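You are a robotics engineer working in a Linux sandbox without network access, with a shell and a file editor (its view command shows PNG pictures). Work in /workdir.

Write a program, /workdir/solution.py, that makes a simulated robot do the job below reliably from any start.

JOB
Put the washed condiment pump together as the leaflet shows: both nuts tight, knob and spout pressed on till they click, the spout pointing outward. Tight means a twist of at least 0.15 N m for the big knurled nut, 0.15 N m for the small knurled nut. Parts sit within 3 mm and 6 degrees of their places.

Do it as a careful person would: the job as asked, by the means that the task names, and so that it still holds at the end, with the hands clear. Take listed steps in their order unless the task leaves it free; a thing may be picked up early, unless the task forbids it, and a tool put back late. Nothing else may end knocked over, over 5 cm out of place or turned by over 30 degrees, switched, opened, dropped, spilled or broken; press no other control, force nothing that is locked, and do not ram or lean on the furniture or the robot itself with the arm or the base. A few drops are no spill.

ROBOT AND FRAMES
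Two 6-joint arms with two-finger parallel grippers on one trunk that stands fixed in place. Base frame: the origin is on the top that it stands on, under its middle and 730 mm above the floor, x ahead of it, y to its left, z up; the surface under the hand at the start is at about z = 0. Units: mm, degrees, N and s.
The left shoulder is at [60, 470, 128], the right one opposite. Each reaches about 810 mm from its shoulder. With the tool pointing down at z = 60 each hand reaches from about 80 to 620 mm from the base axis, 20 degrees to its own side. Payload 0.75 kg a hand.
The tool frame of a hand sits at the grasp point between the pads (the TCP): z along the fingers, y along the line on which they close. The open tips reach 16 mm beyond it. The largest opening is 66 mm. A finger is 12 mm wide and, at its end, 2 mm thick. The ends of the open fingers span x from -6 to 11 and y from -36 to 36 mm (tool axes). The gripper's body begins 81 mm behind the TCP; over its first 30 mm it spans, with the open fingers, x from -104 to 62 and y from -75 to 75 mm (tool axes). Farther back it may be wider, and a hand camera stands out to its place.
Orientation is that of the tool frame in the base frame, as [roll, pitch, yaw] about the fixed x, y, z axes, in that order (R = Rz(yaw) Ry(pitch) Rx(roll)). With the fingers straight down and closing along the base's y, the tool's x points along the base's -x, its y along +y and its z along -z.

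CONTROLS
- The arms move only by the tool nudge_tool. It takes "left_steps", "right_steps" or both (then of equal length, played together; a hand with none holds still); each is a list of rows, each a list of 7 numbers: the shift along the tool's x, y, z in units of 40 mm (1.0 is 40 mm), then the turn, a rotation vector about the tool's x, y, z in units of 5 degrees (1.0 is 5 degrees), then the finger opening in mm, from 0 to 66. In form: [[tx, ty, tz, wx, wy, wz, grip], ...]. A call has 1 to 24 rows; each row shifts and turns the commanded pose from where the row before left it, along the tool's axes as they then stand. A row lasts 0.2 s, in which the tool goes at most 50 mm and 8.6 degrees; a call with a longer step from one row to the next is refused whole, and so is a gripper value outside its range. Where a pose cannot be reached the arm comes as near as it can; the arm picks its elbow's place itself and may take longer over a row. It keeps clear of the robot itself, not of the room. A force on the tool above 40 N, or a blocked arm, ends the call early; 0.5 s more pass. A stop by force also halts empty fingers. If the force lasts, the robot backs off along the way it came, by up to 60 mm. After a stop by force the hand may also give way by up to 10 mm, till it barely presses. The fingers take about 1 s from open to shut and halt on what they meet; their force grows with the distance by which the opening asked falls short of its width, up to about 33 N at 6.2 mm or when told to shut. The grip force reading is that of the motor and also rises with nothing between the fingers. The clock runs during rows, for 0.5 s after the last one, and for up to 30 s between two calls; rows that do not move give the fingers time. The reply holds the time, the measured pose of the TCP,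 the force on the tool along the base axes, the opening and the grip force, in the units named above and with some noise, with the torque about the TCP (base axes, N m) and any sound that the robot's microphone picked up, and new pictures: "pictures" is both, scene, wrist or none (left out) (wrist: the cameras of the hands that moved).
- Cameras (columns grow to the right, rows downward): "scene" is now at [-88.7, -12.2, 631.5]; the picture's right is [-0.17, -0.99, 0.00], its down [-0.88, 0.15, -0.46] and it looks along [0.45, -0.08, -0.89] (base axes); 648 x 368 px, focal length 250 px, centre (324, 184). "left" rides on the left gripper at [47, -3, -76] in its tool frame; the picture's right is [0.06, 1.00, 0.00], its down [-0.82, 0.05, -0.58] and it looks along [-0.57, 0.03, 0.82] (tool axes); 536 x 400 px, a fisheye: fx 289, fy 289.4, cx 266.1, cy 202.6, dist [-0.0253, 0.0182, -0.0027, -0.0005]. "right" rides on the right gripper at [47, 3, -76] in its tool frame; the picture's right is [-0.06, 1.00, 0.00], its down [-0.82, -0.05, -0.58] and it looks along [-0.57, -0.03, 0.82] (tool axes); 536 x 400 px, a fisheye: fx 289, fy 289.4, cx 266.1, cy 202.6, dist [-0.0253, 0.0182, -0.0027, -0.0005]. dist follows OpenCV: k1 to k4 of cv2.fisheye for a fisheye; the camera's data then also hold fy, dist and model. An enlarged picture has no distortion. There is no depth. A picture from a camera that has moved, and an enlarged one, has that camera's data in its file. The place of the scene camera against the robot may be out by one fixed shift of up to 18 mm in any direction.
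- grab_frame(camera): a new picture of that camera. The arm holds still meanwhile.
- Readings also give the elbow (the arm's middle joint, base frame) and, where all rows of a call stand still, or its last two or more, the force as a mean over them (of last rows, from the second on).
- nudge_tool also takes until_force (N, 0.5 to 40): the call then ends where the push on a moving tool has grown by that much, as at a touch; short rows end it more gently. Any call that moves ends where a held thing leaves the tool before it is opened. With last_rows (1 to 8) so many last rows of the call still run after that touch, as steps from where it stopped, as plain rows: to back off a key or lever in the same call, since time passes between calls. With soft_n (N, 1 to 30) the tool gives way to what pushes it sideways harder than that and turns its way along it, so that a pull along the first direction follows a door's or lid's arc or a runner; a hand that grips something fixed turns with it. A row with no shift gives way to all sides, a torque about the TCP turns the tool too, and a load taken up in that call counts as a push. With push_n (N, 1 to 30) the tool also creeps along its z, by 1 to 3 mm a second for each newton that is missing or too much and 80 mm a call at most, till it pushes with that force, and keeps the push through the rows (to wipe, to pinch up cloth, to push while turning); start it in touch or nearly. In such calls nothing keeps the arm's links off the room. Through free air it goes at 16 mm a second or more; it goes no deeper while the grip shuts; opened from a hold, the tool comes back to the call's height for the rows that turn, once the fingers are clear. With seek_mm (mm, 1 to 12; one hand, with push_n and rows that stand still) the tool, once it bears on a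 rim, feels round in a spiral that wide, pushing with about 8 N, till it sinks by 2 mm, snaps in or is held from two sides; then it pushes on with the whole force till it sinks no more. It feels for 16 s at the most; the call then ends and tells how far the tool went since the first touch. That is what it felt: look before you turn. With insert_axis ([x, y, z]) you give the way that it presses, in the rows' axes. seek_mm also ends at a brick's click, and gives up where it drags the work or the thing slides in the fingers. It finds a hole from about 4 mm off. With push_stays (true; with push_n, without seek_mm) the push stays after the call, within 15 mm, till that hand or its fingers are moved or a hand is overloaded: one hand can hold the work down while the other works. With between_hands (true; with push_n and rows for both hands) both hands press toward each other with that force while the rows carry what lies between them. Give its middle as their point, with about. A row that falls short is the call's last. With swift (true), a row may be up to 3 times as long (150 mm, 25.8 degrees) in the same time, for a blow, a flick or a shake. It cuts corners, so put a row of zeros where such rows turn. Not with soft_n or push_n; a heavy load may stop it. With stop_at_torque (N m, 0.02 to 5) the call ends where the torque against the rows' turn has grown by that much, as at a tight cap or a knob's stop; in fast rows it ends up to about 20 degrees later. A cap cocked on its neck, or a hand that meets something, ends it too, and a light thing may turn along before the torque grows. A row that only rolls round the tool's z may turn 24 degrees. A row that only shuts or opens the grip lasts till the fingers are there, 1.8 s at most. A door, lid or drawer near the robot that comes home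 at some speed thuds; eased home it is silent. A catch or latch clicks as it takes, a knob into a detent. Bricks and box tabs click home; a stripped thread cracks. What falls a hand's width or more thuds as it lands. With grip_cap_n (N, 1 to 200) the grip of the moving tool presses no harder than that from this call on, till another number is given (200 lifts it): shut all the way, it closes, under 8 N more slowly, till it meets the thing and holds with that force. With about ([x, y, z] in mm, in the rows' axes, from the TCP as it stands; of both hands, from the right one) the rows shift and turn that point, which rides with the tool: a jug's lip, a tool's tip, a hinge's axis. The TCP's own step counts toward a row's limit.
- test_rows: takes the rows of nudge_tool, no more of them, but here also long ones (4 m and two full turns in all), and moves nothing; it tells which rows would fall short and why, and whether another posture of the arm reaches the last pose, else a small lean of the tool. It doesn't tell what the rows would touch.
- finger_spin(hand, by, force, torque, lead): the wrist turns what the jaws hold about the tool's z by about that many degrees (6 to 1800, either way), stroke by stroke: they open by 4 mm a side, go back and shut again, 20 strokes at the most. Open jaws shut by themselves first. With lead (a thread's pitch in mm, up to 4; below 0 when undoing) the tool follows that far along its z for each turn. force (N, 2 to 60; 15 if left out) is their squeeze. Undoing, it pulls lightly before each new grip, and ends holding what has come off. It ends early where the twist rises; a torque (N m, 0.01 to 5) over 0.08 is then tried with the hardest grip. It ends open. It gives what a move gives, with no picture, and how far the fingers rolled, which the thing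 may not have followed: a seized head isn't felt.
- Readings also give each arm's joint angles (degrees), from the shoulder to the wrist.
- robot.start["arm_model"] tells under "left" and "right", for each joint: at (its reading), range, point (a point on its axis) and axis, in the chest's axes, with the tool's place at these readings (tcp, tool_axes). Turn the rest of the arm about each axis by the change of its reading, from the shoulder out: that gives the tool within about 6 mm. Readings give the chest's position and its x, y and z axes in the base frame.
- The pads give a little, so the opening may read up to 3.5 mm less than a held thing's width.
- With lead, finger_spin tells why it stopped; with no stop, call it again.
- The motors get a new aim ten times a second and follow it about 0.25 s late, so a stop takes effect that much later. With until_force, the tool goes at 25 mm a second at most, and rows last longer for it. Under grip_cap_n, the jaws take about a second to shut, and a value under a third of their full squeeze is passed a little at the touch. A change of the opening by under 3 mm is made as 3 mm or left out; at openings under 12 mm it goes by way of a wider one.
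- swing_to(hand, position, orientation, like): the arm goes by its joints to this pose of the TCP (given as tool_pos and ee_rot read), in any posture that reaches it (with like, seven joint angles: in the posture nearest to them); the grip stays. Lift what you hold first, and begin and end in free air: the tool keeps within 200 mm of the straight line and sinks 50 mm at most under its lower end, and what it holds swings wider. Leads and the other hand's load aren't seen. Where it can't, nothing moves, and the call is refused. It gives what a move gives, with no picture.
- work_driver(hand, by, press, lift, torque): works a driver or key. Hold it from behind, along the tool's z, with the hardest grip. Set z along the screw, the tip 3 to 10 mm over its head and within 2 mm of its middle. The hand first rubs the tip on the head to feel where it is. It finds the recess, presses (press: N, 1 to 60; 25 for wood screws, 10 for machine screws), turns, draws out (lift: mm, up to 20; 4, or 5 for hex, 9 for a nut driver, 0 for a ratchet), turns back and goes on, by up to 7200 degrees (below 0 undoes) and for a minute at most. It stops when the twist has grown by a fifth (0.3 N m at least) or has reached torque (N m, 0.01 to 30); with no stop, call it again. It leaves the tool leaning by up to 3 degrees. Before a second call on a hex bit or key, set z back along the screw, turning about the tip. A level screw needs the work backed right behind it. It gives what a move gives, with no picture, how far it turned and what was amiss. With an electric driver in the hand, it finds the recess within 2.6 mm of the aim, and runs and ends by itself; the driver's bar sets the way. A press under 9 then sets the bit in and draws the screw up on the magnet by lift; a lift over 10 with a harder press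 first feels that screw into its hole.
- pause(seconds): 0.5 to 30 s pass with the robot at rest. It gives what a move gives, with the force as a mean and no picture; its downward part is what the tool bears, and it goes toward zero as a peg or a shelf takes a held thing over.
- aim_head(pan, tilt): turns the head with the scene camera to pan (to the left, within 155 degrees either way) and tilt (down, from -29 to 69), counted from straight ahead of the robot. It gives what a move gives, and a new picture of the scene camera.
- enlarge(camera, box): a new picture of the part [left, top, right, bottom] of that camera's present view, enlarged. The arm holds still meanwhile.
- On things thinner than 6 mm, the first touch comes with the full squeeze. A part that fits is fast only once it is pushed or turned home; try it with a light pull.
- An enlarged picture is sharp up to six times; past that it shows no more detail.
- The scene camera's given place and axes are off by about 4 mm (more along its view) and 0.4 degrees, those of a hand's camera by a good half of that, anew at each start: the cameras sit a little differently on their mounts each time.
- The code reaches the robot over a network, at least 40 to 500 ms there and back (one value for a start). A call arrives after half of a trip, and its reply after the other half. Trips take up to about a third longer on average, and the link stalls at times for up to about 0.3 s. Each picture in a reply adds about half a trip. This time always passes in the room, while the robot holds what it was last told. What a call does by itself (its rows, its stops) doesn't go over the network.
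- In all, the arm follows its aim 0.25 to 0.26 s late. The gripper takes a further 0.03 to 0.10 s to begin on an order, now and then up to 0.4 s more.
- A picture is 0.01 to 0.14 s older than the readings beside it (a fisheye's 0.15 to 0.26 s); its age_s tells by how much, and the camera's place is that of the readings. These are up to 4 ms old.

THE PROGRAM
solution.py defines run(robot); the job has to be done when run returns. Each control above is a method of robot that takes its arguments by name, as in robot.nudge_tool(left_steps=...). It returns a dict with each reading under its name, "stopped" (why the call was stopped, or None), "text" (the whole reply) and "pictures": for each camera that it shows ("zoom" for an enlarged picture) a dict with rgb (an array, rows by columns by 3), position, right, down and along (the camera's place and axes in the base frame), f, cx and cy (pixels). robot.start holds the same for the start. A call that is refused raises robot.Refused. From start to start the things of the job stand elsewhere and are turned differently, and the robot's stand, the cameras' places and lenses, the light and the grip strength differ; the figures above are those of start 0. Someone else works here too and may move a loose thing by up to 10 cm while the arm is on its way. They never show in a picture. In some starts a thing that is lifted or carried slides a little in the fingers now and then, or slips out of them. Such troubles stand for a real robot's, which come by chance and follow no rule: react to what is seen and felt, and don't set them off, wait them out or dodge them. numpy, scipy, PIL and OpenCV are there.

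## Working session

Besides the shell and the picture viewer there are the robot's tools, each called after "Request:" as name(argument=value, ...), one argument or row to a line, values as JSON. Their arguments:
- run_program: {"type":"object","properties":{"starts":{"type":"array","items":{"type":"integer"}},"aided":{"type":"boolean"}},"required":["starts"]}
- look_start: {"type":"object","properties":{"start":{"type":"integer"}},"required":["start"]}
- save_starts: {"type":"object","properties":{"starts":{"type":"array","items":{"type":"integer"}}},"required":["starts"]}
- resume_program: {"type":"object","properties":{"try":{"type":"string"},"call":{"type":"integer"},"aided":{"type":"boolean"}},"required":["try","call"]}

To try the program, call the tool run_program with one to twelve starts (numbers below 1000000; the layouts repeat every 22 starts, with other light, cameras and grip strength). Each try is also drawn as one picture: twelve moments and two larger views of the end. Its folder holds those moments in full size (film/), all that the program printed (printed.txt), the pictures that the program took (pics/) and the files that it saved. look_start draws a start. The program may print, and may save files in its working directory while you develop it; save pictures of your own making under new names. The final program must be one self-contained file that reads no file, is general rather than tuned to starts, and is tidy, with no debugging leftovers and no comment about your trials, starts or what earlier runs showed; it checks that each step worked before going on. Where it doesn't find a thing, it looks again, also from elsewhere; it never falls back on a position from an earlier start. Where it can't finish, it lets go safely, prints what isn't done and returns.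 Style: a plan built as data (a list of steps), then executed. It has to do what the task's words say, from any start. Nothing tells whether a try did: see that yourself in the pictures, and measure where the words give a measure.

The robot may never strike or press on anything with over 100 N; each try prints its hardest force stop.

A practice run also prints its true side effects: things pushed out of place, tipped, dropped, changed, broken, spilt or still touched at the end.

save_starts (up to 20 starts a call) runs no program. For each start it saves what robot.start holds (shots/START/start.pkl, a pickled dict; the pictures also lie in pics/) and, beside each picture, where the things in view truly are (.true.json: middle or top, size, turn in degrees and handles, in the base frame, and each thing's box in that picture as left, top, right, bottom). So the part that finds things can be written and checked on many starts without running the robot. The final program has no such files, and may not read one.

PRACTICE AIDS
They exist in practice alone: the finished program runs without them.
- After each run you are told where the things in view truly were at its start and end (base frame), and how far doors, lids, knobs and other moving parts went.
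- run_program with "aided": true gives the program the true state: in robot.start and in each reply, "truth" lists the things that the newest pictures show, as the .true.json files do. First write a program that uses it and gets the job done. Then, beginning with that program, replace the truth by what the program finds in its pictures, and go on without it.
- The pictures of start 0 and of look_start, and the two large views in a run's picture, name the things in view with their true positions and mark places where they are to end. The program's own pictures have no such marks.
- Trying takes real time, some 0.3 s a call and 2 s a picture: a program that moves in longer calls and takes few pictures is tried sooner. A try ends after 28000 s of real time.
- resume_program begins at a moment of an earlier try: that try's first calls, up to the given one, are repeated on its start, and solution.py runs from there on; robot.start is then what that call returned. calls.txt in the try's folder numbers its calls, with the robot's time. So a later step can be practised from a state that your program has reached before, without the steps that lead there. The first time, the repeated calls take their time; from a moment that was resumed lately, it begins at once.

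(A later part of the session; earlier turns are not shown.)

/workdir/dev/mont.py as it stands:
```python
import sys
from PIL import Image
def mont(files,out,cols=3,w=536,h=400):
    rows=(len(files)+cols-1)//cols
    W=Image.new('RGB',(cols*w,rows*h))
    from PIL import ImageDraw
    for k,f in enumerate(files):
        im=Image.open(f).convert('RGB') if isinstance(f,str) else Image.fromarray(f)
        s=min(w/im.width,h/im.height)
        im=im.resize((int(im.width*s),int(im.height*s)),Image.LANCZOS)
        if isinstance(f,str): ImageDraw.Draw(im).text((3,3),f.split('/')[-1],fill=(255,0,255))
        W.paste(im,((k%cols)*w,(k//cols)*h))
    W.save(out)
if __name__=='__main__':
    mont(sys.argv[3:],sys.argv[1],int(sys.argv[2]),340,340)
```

Request:
run_program(
  starts=[5500,5502,5504,5506,5508,5510,5512,5514,5516,5518],
)

```text
start 5500: the program ran to its end; ended at 924 s after 508 calls; force stops 0; side effects: none; picture: runs/084_start5500/film.png
truly, at the start (base frame, mm): pump body middle [363.0, -208.0, 64.0], turned -5.0 degrees; inlet ball middle [406.0, -9.0, 18.0], turned 36.0 degrees; outlet ball middle [464.0, -43.0, 7.0], turned -135.0 degrees; spring middle [428.0, 75.0, 37.0], turned -17.0 degrees; plunger middle [116.0, 1.0, 49.0], turned -24.0 degrees; cover plate middle [451.0, -407.0, 24.0], turned -91.0 degrees; portion collar middle [267.0, -455.0, 16.0], turned 30.0 degrees; portion collar middle [467.0, -265.0, 8.0], turned 19.0 degrees; big knurled nut middle [231.0, -126.0, 11.0], turned -151.0 degrees; small knurled nut middle [331.0, -313.0, 15.0], turned -177.0 degrees; plunger knob middle [212.0, -224.0, 13.0], turned 66.0 degrees; pump spout middle [511.0, 120.0, 17.0], turned 95.0 degrees; divider middle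 [334.0, 379.0, 36.0], turned -90.0 degrees; dispenser lid middle [439.0, 540.0, 18.0], turned -90.0 degrees; divider middle [334.0, 346.0, 36.0], turned -90.0 degrees; label dispenser middle [304.0, 540.0, 35.0], turned -90.0 degrees
truly, at the end (base frame, mm): pump body middle [362.0, -209.0, 64.0], turned -4.0 degrees; plunger middle [330.0, -206.0, 125.0], turned 91.0 degrees; cover plate middle [363.0, -208.0, 89.0], turned -4.0 degrees; portion collar middle [330.0, -207.0, 121.0], turned 115.0 degrees; portion collar middle [330.0, -207.0, 136.0], turned -31.0 degrees; big knurled nut middle [329.0, -206.0, 103.0], turned -3.0 degrees; small knurled nut middle [399.0, -211.0, 100.0], turned 2.0 degrees; plunger knob middle [330.0, -206.0, 177.0], turned 151.0 degrees; pump spout middle [426.0, -213.0, 135.0], turned -4.0 degrees; divider middle [334.0, 379.0, 36.0], turned -90.0 degrees; label dispenser middle [304.0, 540.0, 35.0], turned -90.0 degrees; divider middle [334.0, 346.0, 36.0], turned -90.0 degrees; drying board middle [377.0, -406.0, 10.0], turned -91.0 degrees; dispenser lid middle [439.0, 540.0, 18.0], turned -90.0 degrees; divider middle [334.0, 313.0, 36.0], turned -90.0 degrees; divider middle [334.0, 280.0, 36.0], turned -90.0 degrees
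put the big nut on the barrel: the big nut is not where it was
The pump is put together.

start 5502: the program ran to its end; ended at 475 s after 226 calls; force stops 0; side effects: none; picture: runs/084_start5502/film.png
truly, at the start (base frame, mm): pump body middle [366.0, -185.0, 64.0], turned -77.0 degrees; inlet ball middle [336.0, -35.0, 18.0], turned 162.0 degrees; outlet ball middle [483.0, -164.0, 7.0], turned -165.0 degrees; spring middle [82.0, -18.0, 29.0], turned -61.0 degrees; plunger middle [415.0, -142.0, 11.0], turned 33.0 degrees; cover plate middle [429.0, -390.0, 24.0], turned -88.0 degrees; portion collar middle [181.0, -170.0, 8.0], turned -103.0 degrees; portion collar middle [282.0, -195.0, 8.0], turned -121.0 degrees; big knurled nut middle [468.0, -236.0, 11.0], turned 14.0 degrees; small knurled nut middle [152.0, -372.0, 7.0], turned -37.0 degrees; plunger knob middle [210.0, -313.0, 19.0], turned -88.0 degrees; pump spout middle [214.0, -9.0, 13.0], turned -114.0 degrees; divider middle [334.0, 380.0, 36.0], turned -90.0 degrees; divider middle [334.0, 347.0, 36.0], turned -90.0 degrees; dispenser lid middle [439.0, 540.0, 18.0], turned -90.0 degrees; drying board middle [355.0, -393.0, 10.0], turned -88.0 degrees
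truly, at the end (base frame, mm): pump body middle [366.0, -185.0, 64.0], turned -77.0 degrees; outlet ball middle [483.0, -164.0, 7.0], turned -165.0 degrees; plunger middle [359.0, -153.0, 125.0], turned -173.0 degrees; cover plate middle [486.0, -335.0, 14.0], turned -92.0 degrees; portion collar middle [181.0, -170.0, 8.0], turned -103.0 degrees; portion collar middle [282.0, -195.0, 8.0], turned -121.0 degrees; big knurled nut middle [468.0, -235.0, 11.0], turned 14.0 degrees; small knurled nut middle [152.0, -372.0, 7.0], turned -37.0 degrees; plunger knob middle [210.0, -313.0, 19.0], turned -88.0 degrees; pump spout middle [214.0, -9.0, 13.0], turned -114.0 degrees; divider middle [334.0, 380.0, 36.0], turned -90.0 degrees; label dispenser middle [304.0, 540.0, 35.0], turned -90.0 degrees; divider middle [334.0, 347.0, 36.0], turned -90.0 degrees; divider middle [334.0, 314.0, 36.0], turned -90.0 degrees; dispenser lid middle [439.0, 540.0, 18.0], turned -90.0 degrees; drying board middle [355.0, -393.0, 10.0], turned -88.0 degrees
lay the cover plate on: the right arm was stopped in row 8 (right hand): the held thing left the tool; the commanded pose is now the measured one
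Gave up: the cover plate is nowhere to be seen. Not done: lay the cover plate on; put the small nut on the riser; tighten the small nut; put the big nut on the barrel; tighten the big nut; put the outlet ball into the riser; put the spout on the riser; point the spout outward; press the spout on; put the first collar on the rod; put the second collar on the rod; put the knob on the rod; press the knob on; take the hands away

start 5504: the program ran to its end; ended at 1122 s after 624 calls; force stops 0; side effects: none; picture: runs/084_start5504/film.png
truly, at the start (base frame, mm): pump body middle [175.0, -127.0, 64.0], turned 92.0 degrees; inlet ball middle [548.0, 92.0, 10.0], turned -87.0 degrees; outlet ball middle [430.0, -122.0, 7.0], turned 79.0 degrees; spring middle [345.0, -98.0, 29.0], turned 129.0 degrees; plunger middle [420.0, 201.0, 49.0], turned 132.0 degrees; cover plate middle [373.0, -399.0, 24.0], turned -88.0 degrees; portion collar middle [396.0, -165.0, 8.0], turned -86.0 degrees; portion collar middle [313.0, -296.0, 12.0], turned -165.0 degrees; big knurled nut middle [235.0, -250.0, 11.0], turned -33.0 degrees; small knurled nut middle [341.0, -168.0, 7.0], turned -162.0 degrees; plunger knob middle [545.0, -449.0, 13.0], turned 64.0 degrees; pump spout middle [401.0, 33.0, 19.0], turned 87.0 degrees; divider middle [334.0, 379.0, 36.0], turned -90.0 degrees; dispenser lid middle [439.0, 540.0, 18.0], turned -90.0 degrees; divider middle [334.0, 346.0, 36.0], turned -90.0 degrees; label dispenser middle [304.0, 540.0, 35.0], turned -90.0 degrees
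truly, at the end (base frame, mm): pump body middle [174.0, -132.0, 64.0], turned 90.0 degrees; outlet ball middle [174.0, -94.0, 124.0], turned -26.0 degrees; plunger middle [174.0, -165.0, 125.0], turned 155.0 degrees; cover plate middle [174.0, -131.0, 89.0], turned 89.0 degrees; portion collar middle [174.0, -165.0, 121.0], turned 21.0 degrees; portion collar middle [174.0, -165.0, 136.0], turned 124.0 degrees; big knurled nut middle [174.0, -165.0, 103.0], turned -166.0 degrees; small knurled nut middle [174.0, -95.0, 100.0], turned 128.0 degrees; plunger knob middle [174.0, -165.0, 177.0], turned 18.0 degrees; pump spout middle [174.0, -68.0, 135.0], turned 90.0 degrees; divider middle [334.0, 379.0, 36.0], turned -90.0 degrees; label dispenser middle [304.0, 540.0, 35.0], turned -90.0 degrees; divider middle [334.0, 346.0, 36.0], turned -90.0 degrees; drying board middle [299.0, -401.0, 10.0], turned -88.0 degrees; divider middle [334.0, 313.0, 36.0], turned -90.0 degrees; dispenser lid middle [439.0, 540.0, 18.0], turned -90.0 degrees
put the small nut on the riser: the right arm was stopped in row 5 (right hand): the held thing left the tool; the commanded pose is now the measured one
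The pump is put together.

start 5506: the program ran to its end; ended at 1029 s after 557 calls; force stops 0; side effects: none; picture: runs/084_start5506/film.png
truly, at the start (base frame, mm): pump body middle [297.0, -144.0, 64.0], turned -32.0 degrees; inlet ball middle [476.0, 141.0, 10.0], turned 178.0 degrees; outlet ball middle [176.0, 45.0, 7.0], turned 77.0 degrees; spring middle [413.0, 199.0, 29.0], turned 106.0 degrees; plunger middle [264.0, 141.0, 49.0], turned -150.0 degrees; cover plate middle [438.0, -405.0, 24.0], turned -92.0 degrees; portion collar middle [312.0, -261.0, 8.0], turned -109.0 degrees; portion collar middle [224.0, -257.0, 8.0], turned 37.0 degrees; big knurled nut middle [124.0, -161.0, 11.0], turned -44.0 degrees; small knurled nut middle [461.0, -161.0, 7.0], turned 41.0 degrees; plunger knob middle [473.0, -243.0, 13.0], turned -2.0 degrees; pump spout middle [156.0, -35.0, 17.0], turned -74.0 degrees; peg board middle [344.0, 35.0, 16.0], turned -90.0 degrees; divider middle [334.0, 215.0, 36.0], turned -90.0 degrees; drying board middle [364.0, -403.0, 10.0], turned -92.0 degrees; divider middle [334.0, 248.0, 36.0], turned -90.0 degrees
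truly, at the end (base frame, mm): pump body middle [296.0, -146.0, 64.0], turned -32.0 degrees; plunger middle [268.0, -129.0, 125.0], turned -77.0 degrees; cover plate middle [296.0, -146.0, 89.0], turned -32.0 degrees; portion collar middle [268.0, -129.0, 136.0], turned -154.0 degrees; portion collar middle [268.0, -129.0, 121.0], turned -129.0 degrees; big knurled nut middle [268.0, -129.0, 103.0], turned 29.0 degrees; small knurled nut middle [327.0, -166.0, 100.0], turned -47.0 degrees; plunger knob middle [268.0, -129.0, 177.0], turned 25.0 degrees; pump spout middle [350.0, -181.0, 135.0], turned -32.0 degrees; divider middle [334.0, 380.0, 36.0], turned -90.0 degrees; label dispenser middle [304.0, 540.0, 35.0], turned -90.0 degrees; divider middle [334.0, 347.0, 36.0], turned -90.0 degrees; drying board middle [364.0, -403.0, 10.0], turned -92.0 degrees; divider middle [334.0, 314.0, 36.0], turned -90.0 degrees; dispenser lid middle [439.0, 540.0, 18.0], turned -90.0 degrees; divider middle [334.0, 281.0, 36.0], turned -90.0 degrees
The pump is put together.

start 5508: the program ran to its end; ended at 1021 s after 569 calls; force stops 0; side effects: none; picture: runs/084_start5508/film.png
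truly, at the start (base frame, mm): pump body middle [431.0, -140.0, 64.0], turned -96.0 degrees; inlet ball middle [314.0, 163.0, 10.0], turned 21.0 degrees; outlet ball middle [170.0, -34.0, 7.0], turned 37.0 degrees; spring middle [199.0, 100.0, 29.0], turned 68.0 degrees; plunger middle [391.0, 147.0, 49.0], turned 82.0 degrees; cover plate middle [418.0, -362.0, 24.0], turned -86.0 degrees; portion collar middle [277.0, -162.0, 8.0], turned 16.0 degrees; portion collar middle [270.0, -297.0, 16.0], turned -13.0 degrees; big knurled nut middle [171.0, -361.0, 11.0], turned 150.0 degrees; small knurled nut middle [331.0, -171.0, 7.0], turned -34.0 degrees; plunger knob middle [203.0, -158.0, 13.0], turned 127.0 degrees; pump spout middle [298.0, -94.0, 11.0], turned 55.0 degrees; peg board middle [344.0, 35.0, 16.0], turned -90.0 degrees; divider middle [334.0, 214.0, 36.0], turned -90.0 degrees; drying board middle [345.0, -368.0, 10.0], turned -86.0 degrees; divider middle [334.0, 247.0, 36.0], turned -90.0 degrees
truly, at the end (base frame, mm): pump body middle [430.0, -140.0, 64.0], turned -97.0 degrees; inlet ball middle [433.0, -109.0, 28.0], turned 45.0 degrees; outlet ball middle [426.0, -176.0, 124.0], turned 0.0 degrees; spring middle [433.0, -108.0, 47.0], turned 20.0 degrees; plunger middle [434.0, -107.0, 125.0], turned 151.0 degrees; cover plate middle [431.0, -140.0, 89.0], turned -97.0 degrees; portion collar middle [434.0, -108.0, 121.0], turned -110.0 degrees; portion collar middle [434.0, -107.0, 136.0], turned -124.0 degrees; big knurled nut middle [434.0, -107.0, 103.0], turned -22.0 degrees; small knurled nut middle [426.0, -177.0, 100.0], turned -43.0 degrees; plunger knob middle [434.0, -107.0, 177.0], turned -15.0 degrees; pump spout middle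 [423.0, -204.0, 135.0], turned -95.0 degrees; divider middle [334.0, 379.0, 36.0], turned -90.0 degrees; label dispenser middle [304.0, 540.0, 35.0], turned -90.0 degrees; divider middle [334.0, 346.0, 36.0], turned -90.0 degrees; dispenser lid middle [439.0, 540.0, 18.0], turned -90.0 degrees
put the spout on the riser: the spout does not go in
The pump is put together.

start 5510: the program ran to its end; ended at 1086 s after 584 calls; force stops 0; side effects: none; picture: runs/084_start5510/film.png
truly, at the start (base frame, mm): pump body middle [337.0, -157.0, 64.0], turned 119.0 degrees; inlet ball middle [445.0, 25.0, 18.0], turned -23.0 degrees; outlet ball middle [260.0, 152.0, 7.0], turned -19.0 degrees; spring middle [177.0, 22.0, 29.0], turned -121.0 degrees; plunger middle [569.0, 108.0, 49.0], turned -55.0 degrees; cover plate middle [423.0, -385.0, 24.0], turned -89.0 degrees; portion collar middle [355.0, -490.0, 12.0], turned 120.0 degrees; portion collar middle [526.0, -412.0, 8.0], turned -63.0 degrees; big knurled nut middle [209.0, -137.0, 11.0], turned 145.0 degrees; small knurled nut middle [338.0, -404.0, 15.0], turned -24.0 degrees; plunger knob middle [169.0, -311.0, 13.0], turned -174.0 degrees; pump spout middle [501.0, 156.0, 11.0], turned 118.0 degrees; divider middle [334.0, 380.0, 36.0], turned -90.0 degrees; dispenser lid middle [439.0, 540.0, 18.0], turned -90.0 degrees; divider middle [334.0, 347.0, 36.0], turned -90.0 degrees; drying board middle [349.0, -386.0, 10.0], turned -89.0 degrees
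truly, at the end (base frame, mm): pump body middle [335.0, -160.0, 64.0], turned 118.0 degrees; plunger middle [350.0, -190.0, 125.0], turned -168.0 degrees; cover plate middle [335.0, -160.0, 89.0], turned 118.0 degrees; portion collar middle [350.0, -190.0, 136.0], turned -115.0 degrees; portion collar middle [351.0, -189.0, 121.0], turned -140.0 degrees; big knurled nut middle [351.0, -189.0, 103.0], turned 98.0 degrees; small knurled nut middle [318.0, -127.0, 100.0], turned 105.0 degrees; plunger knob middle [350.0, -190.0, 177.0], turned -162.0 degrees; pump spout middle [305.0, -103.0, 135.0], turned 118.0 degrees; divider middle [334.0, 380.0, 36.0], turned -90.0 degrees; label dispenser middle [304.0, 540.0, 35.0], turned -90.0 degrees; divider middle [334.0, 347.0, 36.0], turned -90.0 degrees; drying board middle [349.0, -386.0, 10.0], turned -89.0 degrees; dispenser lid middle [439.0, 540.0, 18.0], turned -90.0 degrees; divider middle [334.0, 314.0, 36.0], turned -90.0 degrees; divider middle [334.0, 281.0, 36.0], turned -90.0 degrees
The pump is put together.

start 5512: the program ran to its end; ended at 1094 s after 544 calls; force stops 0; side effects: none; picture: runs/084_start5512/film.png
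truly, at the start (base frame, mm): pump body middle [399.0, -200.0, 64.0], turned 36.0 degrees; inlet ball middle [450.0, 142.0, 10.0], turned -51.0 degrees; outlet ball middle [405.0, 203.0, 7.0], turned 14.0 degrees; spring middle [211.0, -110.0, 14.0], turned 177.0 degrees; plunger middle [215.0, 145.0, 49.0], turned 3.0 degrees; cover plate middle [418.0, -385.0, 24.0], turned -90.0 degrees; portion collar middle [265.0, -245.0, 8.0], turned 146.0 degrees; portion collar middle [268.0, -295.0, 16.0], turned -107.0 degrees; big knurled nut middle [189.0, -167.0, 11.0], turned -161.0 degrees; small knurled nut middle [133.0, -343.0, 7.0], turned 151.0 degrees; plunger knob middle [566.0, -432.0, 13.0], turned 137.0 degrees; pump spout middle [274.0, 59.0, 19.0], turned 10.0 degrees; divider middle [334.0, 379.0, 36.0], turned -90.0 degrees; dispenser lid middle [439.0, 540.0, 18.0], turned -90.0 degrees; drying board middle [344.0, -385.0, 10.0], turned -90.0 degrees; divider middle [334.0, 346.0, 36.0], turned -90.0 degrees
truly, at the end (base frame, mm): pump body middle [398.0, -201.0, 64.0], turned 36.0 degrees; outlet ball middle [428.0, -178.0, 124.0], turned 5.0 degrees; plunger middle [371.0, -221.0, 125.0], turned -34.0 degrees; cover plate middle [399.0, -201.0, 89.0], turned 36.0 degrees; portion collar middle [371.0, -221.0, 121.0], turned 120.0 degrees; portion collar middle [372.0, -221.0, 136.0], turned 20.0 degrees; big knurled nut middle [372.0, -220.0, 103.0], turned 55.0 degrees; small knurled nut middle [428.0, -179.0, 100.0], turned -20.0 degrees; plunger knob middle [371.0, -221.0, 177.0], turned 84.0 degrees; pump spout middle [450.0, -163.0, 135.0], turned 37.0 degrees; divider middle [334.0, 379.0, 36.0], turned -90.0 degrees; label dispenser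 middle [304.0, 540.0, 35.0], turned -90.0 degrees; divider middle [334.0, 346.0, 36.0], turned -90.0 degrees; drying board middle [344.0, -385.0, 10.0], turned -90.0 degrees; divider middle [334.0, 313.0, 36.0], turned -90.0 degrees; dispenser lid middle [439.0, 540.0, 18.0], turned -90.0 degrees
The pump is put together.

start 5514: the program ran to its end; ended at 986 s after 550 calls; force stops 0; side effects: none; picture: runs/084_start5514/film.png
truly, at the start (base frame, mm): pump body middle [352.0, -171.0, 64.0], turned -74.0 degrees; inlet ball middle [109.0, -83.0, 10.0], turned -116.0 degrees; outlet ball middle [439.0, -102.0, 7.0], turned 166.0 degrees; spring middle [483.0, -42.0, 14.0], turned 90.0 degrees; plunger middle [489.0, 135.0, 49.0], turned 158.0 degrees; cover plate middle [425.0, -376.0, 24.0], turned -91.0 degrees; portion collar middle [222.0, -230.0, 8.0], turned 27.0 degrees; portion collar middle [196.0, -114.0, 8.0], turned -66.0 degrees; big knurled nut middle [450.0, -175.0, 11.0], turned 77.0 degrees; small knurled nut middle [200.0, -398.0, 7.0], turned -147.0 degrees; plunger knob middle [240.0, -498.0, 13.0], turned 178.0 degrees; pump spout middle [321.0, -29.0, 21.0], turned 117.0 degrees; divider middle [334.0, 380.0, 36.0], turned -90.0 degrees; divider middle [334.0, 347.0, 36.0], turned -90.0 degrees; dispenser lid middle [439.0, 540.0, 18.0], turned -90.0 degrees; leaflet middle [607.0, 540.0, 133.0], turned -90.0 degrees
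truly, at the end (base frame, mm): pump body middle [351.0, -172.0, 64.0], turned -74.0 degrees; outlet ball middle [361.0, -207.0, 124.0], turned 77.0 degrees; spring middle [342.0, -140.0, 47.0], turned -61.0 degrees; plunger middle [342.0, -140.0, 125.0], turned 52.0 degrees; cover plate middle [351.0, -172.0, 89.0], turned -75.0 degrees; portion collar middle [342.0, -140.0, 136.0], turned -138.0 degrees; portion collar middle [342.0, -140.0, 121.0], turned 66.0 degrees; big knurled nut middle [342.0, -140.0, 103.0], turned -70.0 degrees; small knurled nut middle [361.0, -208.0, 100.0], turned 161.0 degrees; plunger knob middle [342.0, -140.0, 177.0], turned -15.0 degrees; pump spout middle [368.0, -233.0, 135.0], turned -74.0 degrees; divider middle [334.0, 380.0, 36.0], turned -90.0 degrees; label dispenser middle [304.0, 540.0, 35.0], turned -90.0 degrees; divider middle [334.0, 347.0, 36.0], turned -90.0 degrees; dispenser lid middle [439.0, 540.0, 18.0], turned -90.0 degrees; divider middle [334.0, 314.0, 36.0], turned -90.0 degrees
put the spout on the riser: the right arm was stopped in row 8 (right hand): the held thing left the tool; the commanded pose is now the measured one
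The pump is put together.

start 5516: the program ran to its end; ended at 1077 s after 561 calls; force stops 0; side effects: none; picture: runs/084_start5516/film.png
truly, at the start (base frame, mm): pump body middle [420.0, -140.0, 64.0], turned -8.0 degrees; inlet ball middle [385.0, 43.0, 18.0], turned -37.0 degrees; outlet ball middle [243.0, 58.0, 15.0], turned -71.0 degrees; spring middle [555.0, 90.0, 29.0], turned -23.0 degrees; plunger middle [495.0, 172.0, 49.0], turned -10.0 degrees; cover plate middle [442.0, -368.0, 24.0], turned -88.0 degrees; portion collar middle [312.0, -87.0, 8.0], turned 56.0 degrees; portion collar middle [264.0, -394.0, 16.0], turned 46.0 degrees; big knurled nut middle [308.0, -477.0, 16.0], turned 104.0 degrees; small knurled nut middle [150.0, -293.0, 7.0], turned -130.0 degrees; plunger knob middle [367.0, -390.0, 21.0], turned 88.0 degrees; pump spout middle [264.0, -92.0, 17.0], turned 67.0 degrees; peg board middle [344.0, 35.0, 16.0], turned -90.0 degrees; divider middle [334.0, 215.0, 36.0], turned -90.0 degrees; divider middle [334.0, 248.0, 36.0], turned -90.0 degrees; divider middle [334.0, 281.0, 36.0], turned -90.0 degrees
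truly, at the end (base frame, mm): pump body middle [419.0, -141.0, 64.0], turned -9.0 degrees; outlet ball middle [456.0, -146.0, 124.0], turned -110.0 degrees; plunger middle [386.0, -136.0, 125.0], turned -94.0 degrees; cover plate middle [418.0, -141.0, 89.0], turned -9.0 degrees; portion collar middle [387.0, -135.0, 121.0], turned -176.0 degrees; portion collar middle [387.0, -135.0, 136.0], turned 48.0 degrees; big knurled nut middle [386.0, -136.0, 103.0], turned -129.0 degrees; small knurled nut middle [455.0, -147.0, 100.0], turned 164.0 degrees; plunger knob middle [386.0, -136.0, 177.0], turned 140.0 degrees; pump spout middle [482.0, -151.0, 135.0], turned -9.0 degrees; divider middle [334.0, 380.0, 36.0], turned -90.0 degrees; label dispenser middle [304.0, 540.0, 35.0], turned -90.0 degrees; divider middle [334.0, 347.0, 36.0], turned -90.0 degrees; divider middle [334.0, 314.0, 36.0], turned -90.0 degrees; dispenser lid middle [439.0, 540.0, 18.0], turned -90.0 degrees; drying board middle [368.0, -370.0, 10.0], turned -88.0 degrees
put the second collar on the rod: the second collar is not where it was
The pump is put together.

start 5518: the program ran to its end; ended at 1044 s after 561 calls; force stops 0; side effects: none; picture: runs/084_start5518/film.png
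truly, at the start (base frame, mm): pump body middle [344.0, -170.0, 64.0], turned -90.0 degrees; inlet ball middle [242.0, -163.0, 10.0], turned 170.0 degrees; outlet ball middle [373.0, -58.0, 7.0], turned -153.0 degrees; spring middle [428.0, 194.0, 14.0], turned 2.0 degrees; plunger middle [584.0, 149.0, 11.0], turned -88.0 degrees; cover plate middle [448.0, -391.0, 24.0], turned -89.0 degrees; portion collar middle [253.0, -294.0, 12.0], turned -32.0 degrees; portion collar middle [199.0, -143.0, 8.0], turned -179.0 degrees; big knurled nut middle [152.0, -322.0, 11.0], turned -18.0 degrees; small knurled nut middle [308.0, -334.0, 15.0], turned 31.0 degrees; plunger knob middle [313.0, -414.0, 21.0], turned 53.0 degrees; pump spout middle [458.0, -109.0, 17.0], turned 146.0 degrees; divider middle [334.0, 379.0, 36.0], turned -90.0 degrees; dispenser lid middle [439.0, 540.0, 18.0], turned -90.0 degrees; divider middle [334.0, 346.0, 36.0], turned -90.0 degrees; drying board middle [374.0, -391.0, 10.0], turned -89.0 degrees
truly, at the end (base frame, mm): pump body middle [342.0, -172.0, 64.0], turned -92.0 degrees; outlet ball middle [342.0, -209.0, 124.0], turned 11.0 degrees; plunger middle [343.0, -139.0, 125.0], turned 51.0 degrees; cover plate middle [342.0, -172.0, 89.0], turned -92.0 degrees; portion collar middle [343.0, -139.0, 136.0], turned -94.0 degrees; portion collar middle [343.0, -139.0, 121.0], turned 60.0 degrees; big knurled nut middle [343.0, -139.0, 103.0], turned 117.0 degrees; small knurled nut middle [341.0, -209.0, 100.0], turned -8.0 degrees; plunger knob middle [343.0, -139.0, 177.0], turned 67.0 degrees; pump spout middle [341.0, -236.0, 135.0], turned -91.0 degrees; divider middle [334.0, 379.0, 36.0], turned -90.0 degrees; label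 dispenser middle [304.0, 540.0, 35.0], turned -90.0 degrees; divider middle [334.0, 346.0, 36.0], turned -90.0 degrees; divider middle [334.0, 313.0, 36.0], turned -90.0 degrees; dispenser lid middle [439.0, 540.0, 18.0], turned -90.0 degrees; drying board middle [374.0, -391.0, 10.0], turned -89.0 degrees
The pump is put together.
```

```bash
cd /workdir; cp solution.py /tmp/solution084.py; cp -r src /tmp/src084; ls runs/084_start5502/film | tail -4; sed -n '120,226p' runs/084_start5502/calls.txt | awk '{printf "%s:%s ",$1,$4}'; ls runs/084_start5502/pics | grep png | awk -F_ '$1>=125' | tr '\n' ' '
```

```text
08_296s.png
09_359s.png
10_405s.png
11_475s.png
120:enlarge 121:nudge_tool 122:nudge_tool 123:nudge_tool 124:nudge_tool 125:enlarge 126:nudge_tool 127:nudge_tool 128:swing_to 129:nudge_tool 130:grab_frame 131:enlarge 132:nudge_tool 133:aim_head 134:enlarge 135:enlarge 136:enlarge 137:enlarge 138:enlarge 139:enlarge 140:enlarge 141:enlarge 142:enlarge 143:nudge_tool 144:grab_frame 145:enlarge 146:nudge_tool 147:grab_frame 148:nudge_tool 149:grab_frame 150:enlarge 151:nudge_tool 152:grab_frame 153:enlarge 154:nudge_tool 155:grab_frame 156:nudge_tool 157:grab_frame 158:nudge_tool 159:grab_frame 160:enlarge 161:enlarge 162:nudge_tool 163:grab_frame 164:nudge_tool 165:nudge_tool 166:grab_frame 167:nudge_tool 168:nudge_tool 169:nudge_tool 170:grab_frame 171:nudge_tool 172:grab_frame 173:nudge_tool 174:grab_frame 175:nudge_tool 176:nudge_tool 177:grab_frame 178:nudge_tool 179:grab_frame 180:nudge_tool 181:nudge_tool 182:grab_frame 183:enlarge 184:enlarge 185:nudge_tool 186:aim_head 187:enlarge 188:enlarge 189:enlarge 190:enlarge 191:enlarge 192:enlarge 193:enlarge 194:enlarge 195:enlarge 196:nudge_tool 197:grab_frame 198:enlarge 199:nudge_tool 200:grab_frame 201:enlarge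 202:nudge_tool 203:grab_frame 204:enlarge 205:nudge_tool 206:grab_frame 207:nudge_tool 208:grab_frame 209:nudge_tool 210:grab_frame 211:enlarge 212:nudge_tool 213:grab_frame 214:enlarge 215:nudge_tool 216:nudge_tool 217:grab_frame 218:nudge_tool 219:nudge_tool 220:nudge_tool 221:grab_frame 222:nudge_tool 223:nudge_tool 224:nudge_tool 225:nudge_tool 226:nudge_tool 126_zoom.png 131_zoom.png 135_zoom.png 138_right.png 139_zoom.png 141_right.png 142_zoom.png 147_zoom.png 153_right.png 154_zoom.png 156_scene.png 157_zoom.png 158_zoom.png 159_zoom.png 160_zoom.png 161_zoom.png 162_zoom.png 163_zoom.png 164_zoom.png 165_zoom.png 167_right.png 168_zoom.png 170_right.png 173_right.png 174_zoom.png 176_right.png 177_zoom.png 179_right.png 181_right.png 184_right.png 185_zoom.png 186_zoom.png 188_right.png 191_right.png 196_left.png 198_left.png 200_left.png 204_left.png 206_left.png 209_right.png 210_zoom.png 212_zoom.png 214_scene.png 215_zoom.png 216_zoom.png 217_zoom.png 218_zoom.png 219_zoom.png 220_zoom.png 221_zoom.png 222_zoom.png 223_zoom.png 225_right.png 226_zoom.png 228_right.png 229_zoom.png 231_right.png 232_zoom.png 235_right.png 237_right.png 239_right.png 240_zoom.png 242_right.png 243_zoom.png 247_right.png 251_left.png 
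```

View /workdir/runs/084_start5502/film.png

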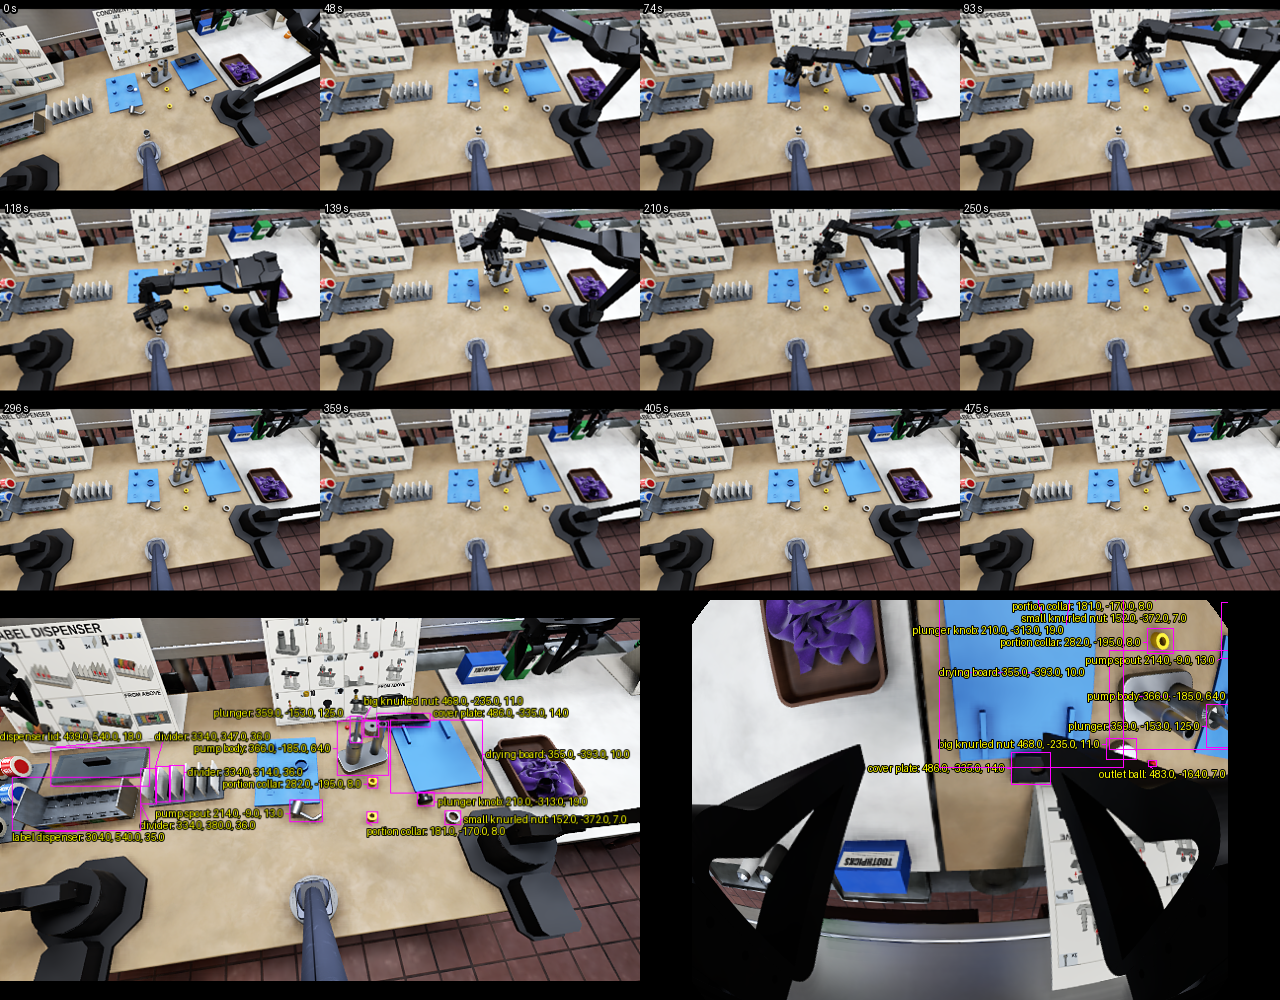

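```bash
cd /workdir/runs/084_start5502/pics; python /workdir/dev/mont.py /workdir/pics/a.png 3 147_zoom.png 153_right.png 154_zoom.png 167_right.png 168_zoom.png 170_right.png 173_right.png 174_zoom.png 226_zoom.png; cat /workdir/src/65_grasps.py
```

```text
# ---------------------------------------------------------------------------
# Choosing grasps and routes.
# ---------------------------------------------------------------------------

Grip = namedtuple("Grip", "width heights spins tilts lean place fee", defaults=[np.eye(4), 0.0])
Grip.__doc__ = """How a part is held: across this width, at one of these heights on its axis (the first
is best), turned by one of the spins round that axis and tilted about the jaws' line, best by lean.
A spare grip has an axis of its own, at a place in the part, and serves only to move it on the table."""
ROUND, WIDE, ANY = tuple(range(0, 360, 15)), tuple(range(-60, 61, 10)), tuple(range(-180, 180, 10))
GRIPS = {
    "inlet ball": Grip(19, (10.5, 12), ROUND, WIDE, 10),
    "outlet ball": Grip(14, (9, 10), ROUND, WIDE, 10),
    "spring": Grip(28, (48, 42, 53), ROUND, ANY, 25),
    "plunger": Grip(11.8, (72, 82, 62, 50, 38, 30), ROUND, ANY, 15),
    "cover plate": Grip(58, (4, 8), (0, 180), WIDE, 0),
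    "big nut": Grip(47, (11, 14, 7), ROUND, ANY, 15),
    "small nut": Grip(33, (9.5, 11.5, 7, 4.5, 2.5), ROUND, ANY, 15),
    "spout": Grip(29, (20, 14, 26, 9), ROUND + (82, 98, 262, 278), ANY, 15),
    "first collar": Grip(24, (10, 12, 7.5), ROUND, ANY, 15),
    "second collar": Grip(24, (10, 12, 7.5), ROUND, ANY, 15),
    "knob": Grip(37.6, (19, 22, 15), ROUND, ANY, 15),
}
SPARE_GRIPS = {"spout": [Grip(36, (0,), (0, 180), ANY, 0, frame(18 * Z, turn(X * 90)), 1.0),
                         Grip(10.8, (30, 38), ROUND, ANY, 90, frame(26.6 * Z, turn(Y * 82.7)), 3.0)]}
UNSYMMETRIC = ("cover plate", "spout")
REVERSIBLE = ("spring", "first collar", "second collar")
TWO_FACED = (*REVERSIBLE, "small nut", "cover plate")
BITE = 6.0
PINCH = PAD + (TIP - BITE) * Z
BACK_OFF = 55.0
RELAY, SEAT_FEE = 5.5, 0.5
DIPPED = about(PINCH, turn(Y * -10))
ESCAPES = [20 * Z] + [8 * Z + 18 * heading(yaw) for yaw in every(45)]
Choice = namedtuple("Choice", "cost arm thing grasp width opening goal", defaults=[None] * 6)
NO_CHOICE = Choice(np.inf)


def cheapest(choices):
    return min([NO_CHOICE, *choices], key=lambda choice: choice.cost)


def sifted(ways, assess, beads, count):
    """The cheapest of many ways. They are ranked without beads, which is quick, and then assessed
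    with them in that order: so many, and more as long as none will do."""
    costs, best = [assess(way).cost for way in ways], NO_CHOICE
    for rank, k in enumerate(np.argsort(costs)):
        if costs[k] >= best.cost or (rank >= count and best is not NO_CHOICE):
            break
        best = cheapest([best, assess(ways[k], beads)])
    return best


def jaw_opening(width, gap):
    return int(min(width + 2 * gap, WIDEST))


@functools.lru_cache(maxsize=None)
def grasps(name):
    """The tool's poses in the part's frame, by height, tilt and spin; their costs; the heights' widths."""
    main, cloud = GRIPS[name], KINDS[name].thing.beads()
    rows = [(grip, *pair) for grip in [main, *SPARE_GRIPS.get(name, ())] for pair in enumerate(grip.heights)]
    costs = np.full((len(rows), len(main.tilts), len(main.spins)), np.inf)
    poses = np.tile(np.eye(4), (*costs.shape, 1, 1))
    for i, (grip, rank, height) in enumerate(rows):
        for (j, tilt), (k, spin) in itertools.product(enumerate(grip.tilts), enumerate(grip.spins)):
            T = poses[i, j, k] = grip.place @ frame(height * Z, pointing(spin, tilt)) @ frame(-PINCH)
            jutting = cloud[np.abs(apply(inverse(T), cloud)[:, 1]) > grip.width / 2 + 1]
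            room = min(hand_room(T, jaw_opening(grip.width, gap), jutting) for gap in (0, 4, 8))
            costs[i, j, k] = grip.fee + 0.7 * rank + (min(abs(tilt - grip.lean), 70) / 25) ** 2 + cramp(room + 1)
    return poses, costs, [grip.width for grip, _, _ in rows]


def cramp(room):
    """The cost of having so few mm to spare."""
    return np.where(room < 0, np.inf, np.clip(1 - room / 6, 0, 1) ** 2 * 3)


def strain(q):
    """The cost of postures: a stretched elbow, a straight wrist and a rolled forearm serve badly."""
    cost = (np.maximum(75 - q[..., 2], 0) / 15) ** 2 + (np.maximum(40 - q[..., 4], 0) / 12) ** 2 \
        + (q[..., 3] / 70) ** 2 + (np.maximum(np.abs(q[..., 5]) - 130, 0) / 30) ** 2
    return np.nan_to_num(cost, nan=np.inf, posinf=np.inf)


def backed(T, mm):
    return T @ frame(-mm * Z)


def rate(arm, thing, bench, gap, rise=25.0, beads=None, lenience=0.0):
    """What each grasp of a thing costs where it is. Without beads, only the floor is heeded."""
    poses, costs, widths = grasps(thing.name)
    poses, openings = thing.T @ poses, [jaw_opening(width, gap) for width in widths]
    lifted = frame(rise * Z) @ poses
    q, back, far_back = (arm.postures(backed(poses, mm)) for mm in (0, 30, BACK_OFF))
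    costs = costs + np.maximum(strain(q), 0.5 * strain(arm.postures(lifted)))
    costs[np.isnan(back[..., 0])] = np.inf
    costs += cramp((np.min([arm.own_room(T) for T in (poses, lifted, backed(poses, 40))], axis=0) + 6) / 6 + lenience)
    for i, viable in enumerate(np.isfinite(costs)):
        costs[i, viable] += cramp(2 * floor_room(poses[i, viable], openings[i], bench) + lenience)
    if beads is not None:
        tree = cKDTree(beads)
        near = beads[norm(beads - thing.middle, axis=1) < 330]
        stages = poses, lifted, backed(poses, BACK_OFF), backed(poses, BACK_OFF / 2)
        back = np.where(np.isnan(far_back), back, far_back)
        for index in zip(*np.nonzero(np.isfinite(costs))):
            room = min(forearm_room(arm, posture[index], tree) for posture in (q, back))
            for T in stages:
                if room + lenience >= 0:
                    room = min(room, hand_room(T[index], openings[index[0]], near))
            costs[index] += cramp(room + lenience)
    return costs


def best_pair(name, here, there):
    """The cheapest grasp that serves in two places: its cost, its index, and its spin's index there."""
    spins = np.broadcast_to(np.arange(here.shape[2]), here.shape)
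    if name not in UNSYMMETRIC:
        there, spins = there.min(2, keepdims=True), np.broadcast_to(there.argmin(2)[..., None], here.shape)
    total = here + there - np.nan_to_num(grasps(name)[1], posinf=0)
    index = np.unravel_index(np.argmin(total), total.shape)
    return total[index], index, spins[index]


def turned_over(thing):
    return thing.at(thing.T @ about(thing.centre, turn(X * 180)))


class Planner:
    """spent: the tool's poses that have been tried with the present part to no avail. lenience: by how
    many mm the room that the hand wants round it has been cut, for want of any other way."""

    def __init__(self, arms, bench):
        self.arms, self.bench = arms, bench
        self.start_afresh()

    def start_afresh(self):
        self.spent, self.lenience = [], 0.0

    def staleness(self, thing):
        """What each grasp of a thing costs more for having been tried there already."""
        poses = thing.T @ grasps(thing.name)[0]
        return 4 * sum(norm((poses - T)[..., :3, :] * (1, 1, 1, 0.01), axis=(-2, -1)) < 0.8 for T in self.spent)

    def picks(self, arm, thing):
        """Ways to take a thing up: (thing, gap beside the fingers, costs of its grasps)."""
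        beads, found = self.bench.beads(thing.name), []
        for end in [thing] + [turned_over(thing)] * int(thing.name in REVERSIBLE and abs(thing.axis[2]) < 0.5):
            poses = end.T @ grasps(thing.name)[0]
            way = np.minimum(np.nan_to_num(np.abs(arm.postures(poses) - arm.q)[..., 3:].sum(-1)) / 30, 1.5)
            for gap, extra in ((8, 0), (4, 1.5), (2, 3))[:2 + bool(self.lenience)]:
                costs = rate(arm, end, self.bench, gap, 25, beads, self.lenience) + extra + way + self.staleness(end)
                found.append((end, gap, costs))
        return [pick for pick in found if np.isfinite(pick[2]).any()]

    @staticmethod
    def choose(arm, picks, goal, there, extra=0.0):
        choices = []
        for thing, gap, here in picks:
            cost, index, spin = best_pair(thing.name, here, there)
            poses, _, widths = grasps(thing.name)
            spun, width = goal.T @ poses[(*index[:2], spin)] @ inverse(poses[index]), widths[index[0]]
            choices.append(Choice(cost + extra, arm, thing, poses[index], width, jaw_opening(width, gap), spun))
        return cheapest(choices)

    def free_spots(self, name):
        """Places on the table with room all round, that both arms reach."""
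        spots = np.array(list(itertools.product(range(120, 330, 30), range(-330, 100, 30), [0])), float)
        beads = np.concatenate([self.bench.beads(name)] + [self.bench.things[board].beads() for board in BOARDS
                                                           if board in self.bench.things])
        room = cKDTree(beads[beads[:, 2] < 140, :2]).query(spots[:, :2])[0]
        reach = norm((spots - self.arms[0].chain.shoulder)[:, :2], axis=1)
        merit = np.minimum(room, 110) - 0.25 * np.abs(reach - 430)
        spots, merit, chosen = spots[room > 60], merit[room > 60], []
        for spot in spots[np.argsort(-merit)]:
            if all(norm(spot - other) > 70 for other in chosen):
                chosen.append(spot)
        return chosen[:4]

    def rests(self, thing, rotations):
        return [resting(thing, R, spot) for spot in self.free_spots(thing.name) for R in rotations]

    def relay(self, name, picks, at_seat, beads):
        """The best way to set a part down elsewhere, from where it can go on to its seat."""
        main, rests = self.arms[0], self.rests(self.bench.things[name], KINDS[name].steady)
        tables = [rate(main, rest, self.bench, 6) + RELAY + angle_between(rest.axis, Z) / 60 for rest in rests]
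        onward = [best_pair(name, table, at_seat)[0] for table in tables]
        by_way = np.min([at_seat + np.inf] + [table + cost for table, cost in zip(tables, onward)], axis=0)
        onward = [min(cost, best_pair(name, table, by_way)[0]) for table, cost in zip(tables, onward)]

        def transfer(way, beads=None):
            arm, rest, cost = way
            if beads is not None:
                cost = max(cost, min(best_pair(name, rate(main, rest, self.bench, 6, beads=beads), there)[0] + RELAY
                                     for there in (at_seat, by_way)))
            return self.choose(arm, picks[arm], rest, rate(arm, rest, self.bench, 6, beads=beads), cost)

        ways = [(arm, *pair) for arm in picks for pair in zip(rests, onward) if picks[arm] and np.isfinite(pair[1])]
        return sifted(ways, transfer, beads, 6)

    def carry(self, arm, goals, gap, rise=25.0, fee=0.0):
        """The best way to bring what an arm holds to one of some poses, each dearer than the last by a fee."""
        name, beads = arm.held.name, self.bench.beads()
        poses, costs, _ = grasps(name)
        apart = norm((poses - inverse(arm.held.T))[..., :3, :] * (1, 1, 1, 0.03), axis=(-2, -1)) + 9 * np.isinf(costs)
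        picks = [(arm.load, gap, np.where(apart == apart.min(), costs, np.inf))]

        def to(k, beads=None):
            goal = arm.held.at(goals[k])
            there = rate(arm, goal, self.bench, gap, rise, beads, 3.0) + self.staleness(goal)
            return self.choose(arm, picks, goal, there, k * fee)

        return sifted(range(len(goals)), to, beads, 4)

    def plan(self, name, seats, rise):
        """How to take a part up so as to bring it to one of its seats, or first to a better place on
        the table. At a seat the hand should be free to dip. Returns the choice and whether its goal is a seat."""
        main, thing, beads = self.arms[0], self.bench.things[name], self.bench.beads(name)
        at_seat = np.min([rate(main, thing.at(seat), self.bench, 4, rise, beads, self.lenience) + k * SEAT_FEE
                          + 4 * np.isnan(main.postures(shifted(seat, rise * Z) @ grasps(name)[0] @ DIPPED)[..., 0])
                          for k, seat in enumerate(seats)], axis=0)
        at_seat[len(GRIPS[name].heights):] = np.inf
        picks = {main: self.picks(main, thing)}
        choice = direct = self.choose(main, picks[main], thing.at(seats[0]), at_seat)
        if direct.cost > 2 * RELAY:
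            picks.update({arm: self.picks(arm, thing) for arm in self.arms[1:]})
            choice = cheapest([direct, self.relay(name, picks, at_seat, beads)])
        return choice, choice is direct

    def easiest(self, arm, poses, spare, rise=0.0, fees=0.0):
        """Which of some poses the arm takes most easily, with so many mm to spare, and rises from."""
        beads, poses = self.bench.beads(), np.array(poses)
        q = arm.postures(poses)
        costs = np.maximum(strain(q), strain(arm.postures(frame(rise * Z) @ poses))) + fees
        costs += np.nan_to_num(np.abs(q - arm.q).sum(-1)) / 100
        costs += cramp(np.array([hand_room(T, round(arm.grip), beads) for T in poses]) - spare)
        costs += cramp(arm.own_room(poses) / 4)
        if costs.min() == np.inf:
            raise Setback("the arm does not reach there")
        return np.argmin(costs)

    def route(self, arm, goal):
        """Joint angles along a way to a posture that keeps the hand and its load clear of everything."""
        beads = self.bench.beads()
        tree = cKDTree(beads)

        def room(q):
            T = arm.pose_at(q)
            rooms = [hand_room(T, round(arm.grip if arm.held is None else arm.width), beads),
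                     floor_room(T, round(WIDEST), self.bench), forearm_room(arm, q, tree), arm.own_room(T) + 5]
            if arm.held is not None:
                load = arm.held.moved(T).beads()
                rooms += [tree.query(load)[0].min() - 4, (load[:, 2] - self.bench.floor(load)).min()]
            return min(rooms)

        def slack(q):
            """The room beyond what is wanted: 25 mm, but less near the ends if they are cramped. Room
            that the hand needs counts for more than room to spare."""
            wanted = min(25, *(spare - 1 + 0.2 * norm(arm.pose_at(q)[:3, 3] - end) for end, spare in needs))
            return np.diff(np.interp((wanted, room(q)), (-100, 0, 100), (-200, 0, 60)))[0]

        def escape(q):
            """Postures that lead from one up into the open, by the roomiest steps."""
            path = [q]
            for _ in range(5):
                steps = arm.postures(np.array([shifted(arm.pose_at(path[-1]), step) for step in ESCAPES]))
                path.append(max([path[-1], *steps[(np.abs(steps - path[-1]) < 25).all(1)]], key=room))
            return path

        def ways():
            yield from detours(arm, [begin], [goal])
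            yield from detours(arm, escape(begin), escape(goal)[::-1])

        begin, way, best = arm.q, None, -18
        needs = [(arm.pose_at(q)[:3, 3], room(q)) for q in (begin, goal)]
        for corners in ways() if needs[1][1] > -7 else ():
            legs = list(zip(corners, corners[1:]))
            least = 0
            for q in (q for leg in legs for q in arm.sweep(*leg, 12.0)):
                least = min(least, slack(q))
                if least <= best:
                    break
            path = [q for leg in legs for q in arm.sweep(*leg)]
            if least > best and arm.may_follow(path):
                way, best = path, least
            if best == 0:
                break
        if way is None:
            raise Setback("there is no clear way for the arm")
        return way


def detours(arm, first, last):
    """Chains of postures that join two others, the shortest first: the hand may first go straight up,
    and the arm may rise, fold, and keep the hand's slant or not."""
    lifted = arm.postures(shifted(arm.pose_at(first[-1]), 45 * Z))
    yield first + last
    ways = itertools.product((0, 5, 10, 16, 24, 34), (0, 12, 25), (0, 8), (0, 1))
    for rise, fold, lift, keep in sorted(ways, key=sum):
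        offset, start = vec(0, -rise - fold, fold, 0, keep * rise, 0), first + [lifted] * bool(lift)
        corners = start + [start[-1] + offset, last[0] + offset] * bool(rise + fold) + last
        if rise + fold + lift and rise >= keep and arm.chain.room(np.array(corners)).min() >= 1:
            yield corners


def resting(thing, R, spot):
    """The thing in this rotation, lying on the level of a spot with its middle over it."""
    middle = R @ thing.centre
    return thing.at(frame(spot - (*middle[:2], (thing.cloud @ R.T)[:, 2].min()), R))
```

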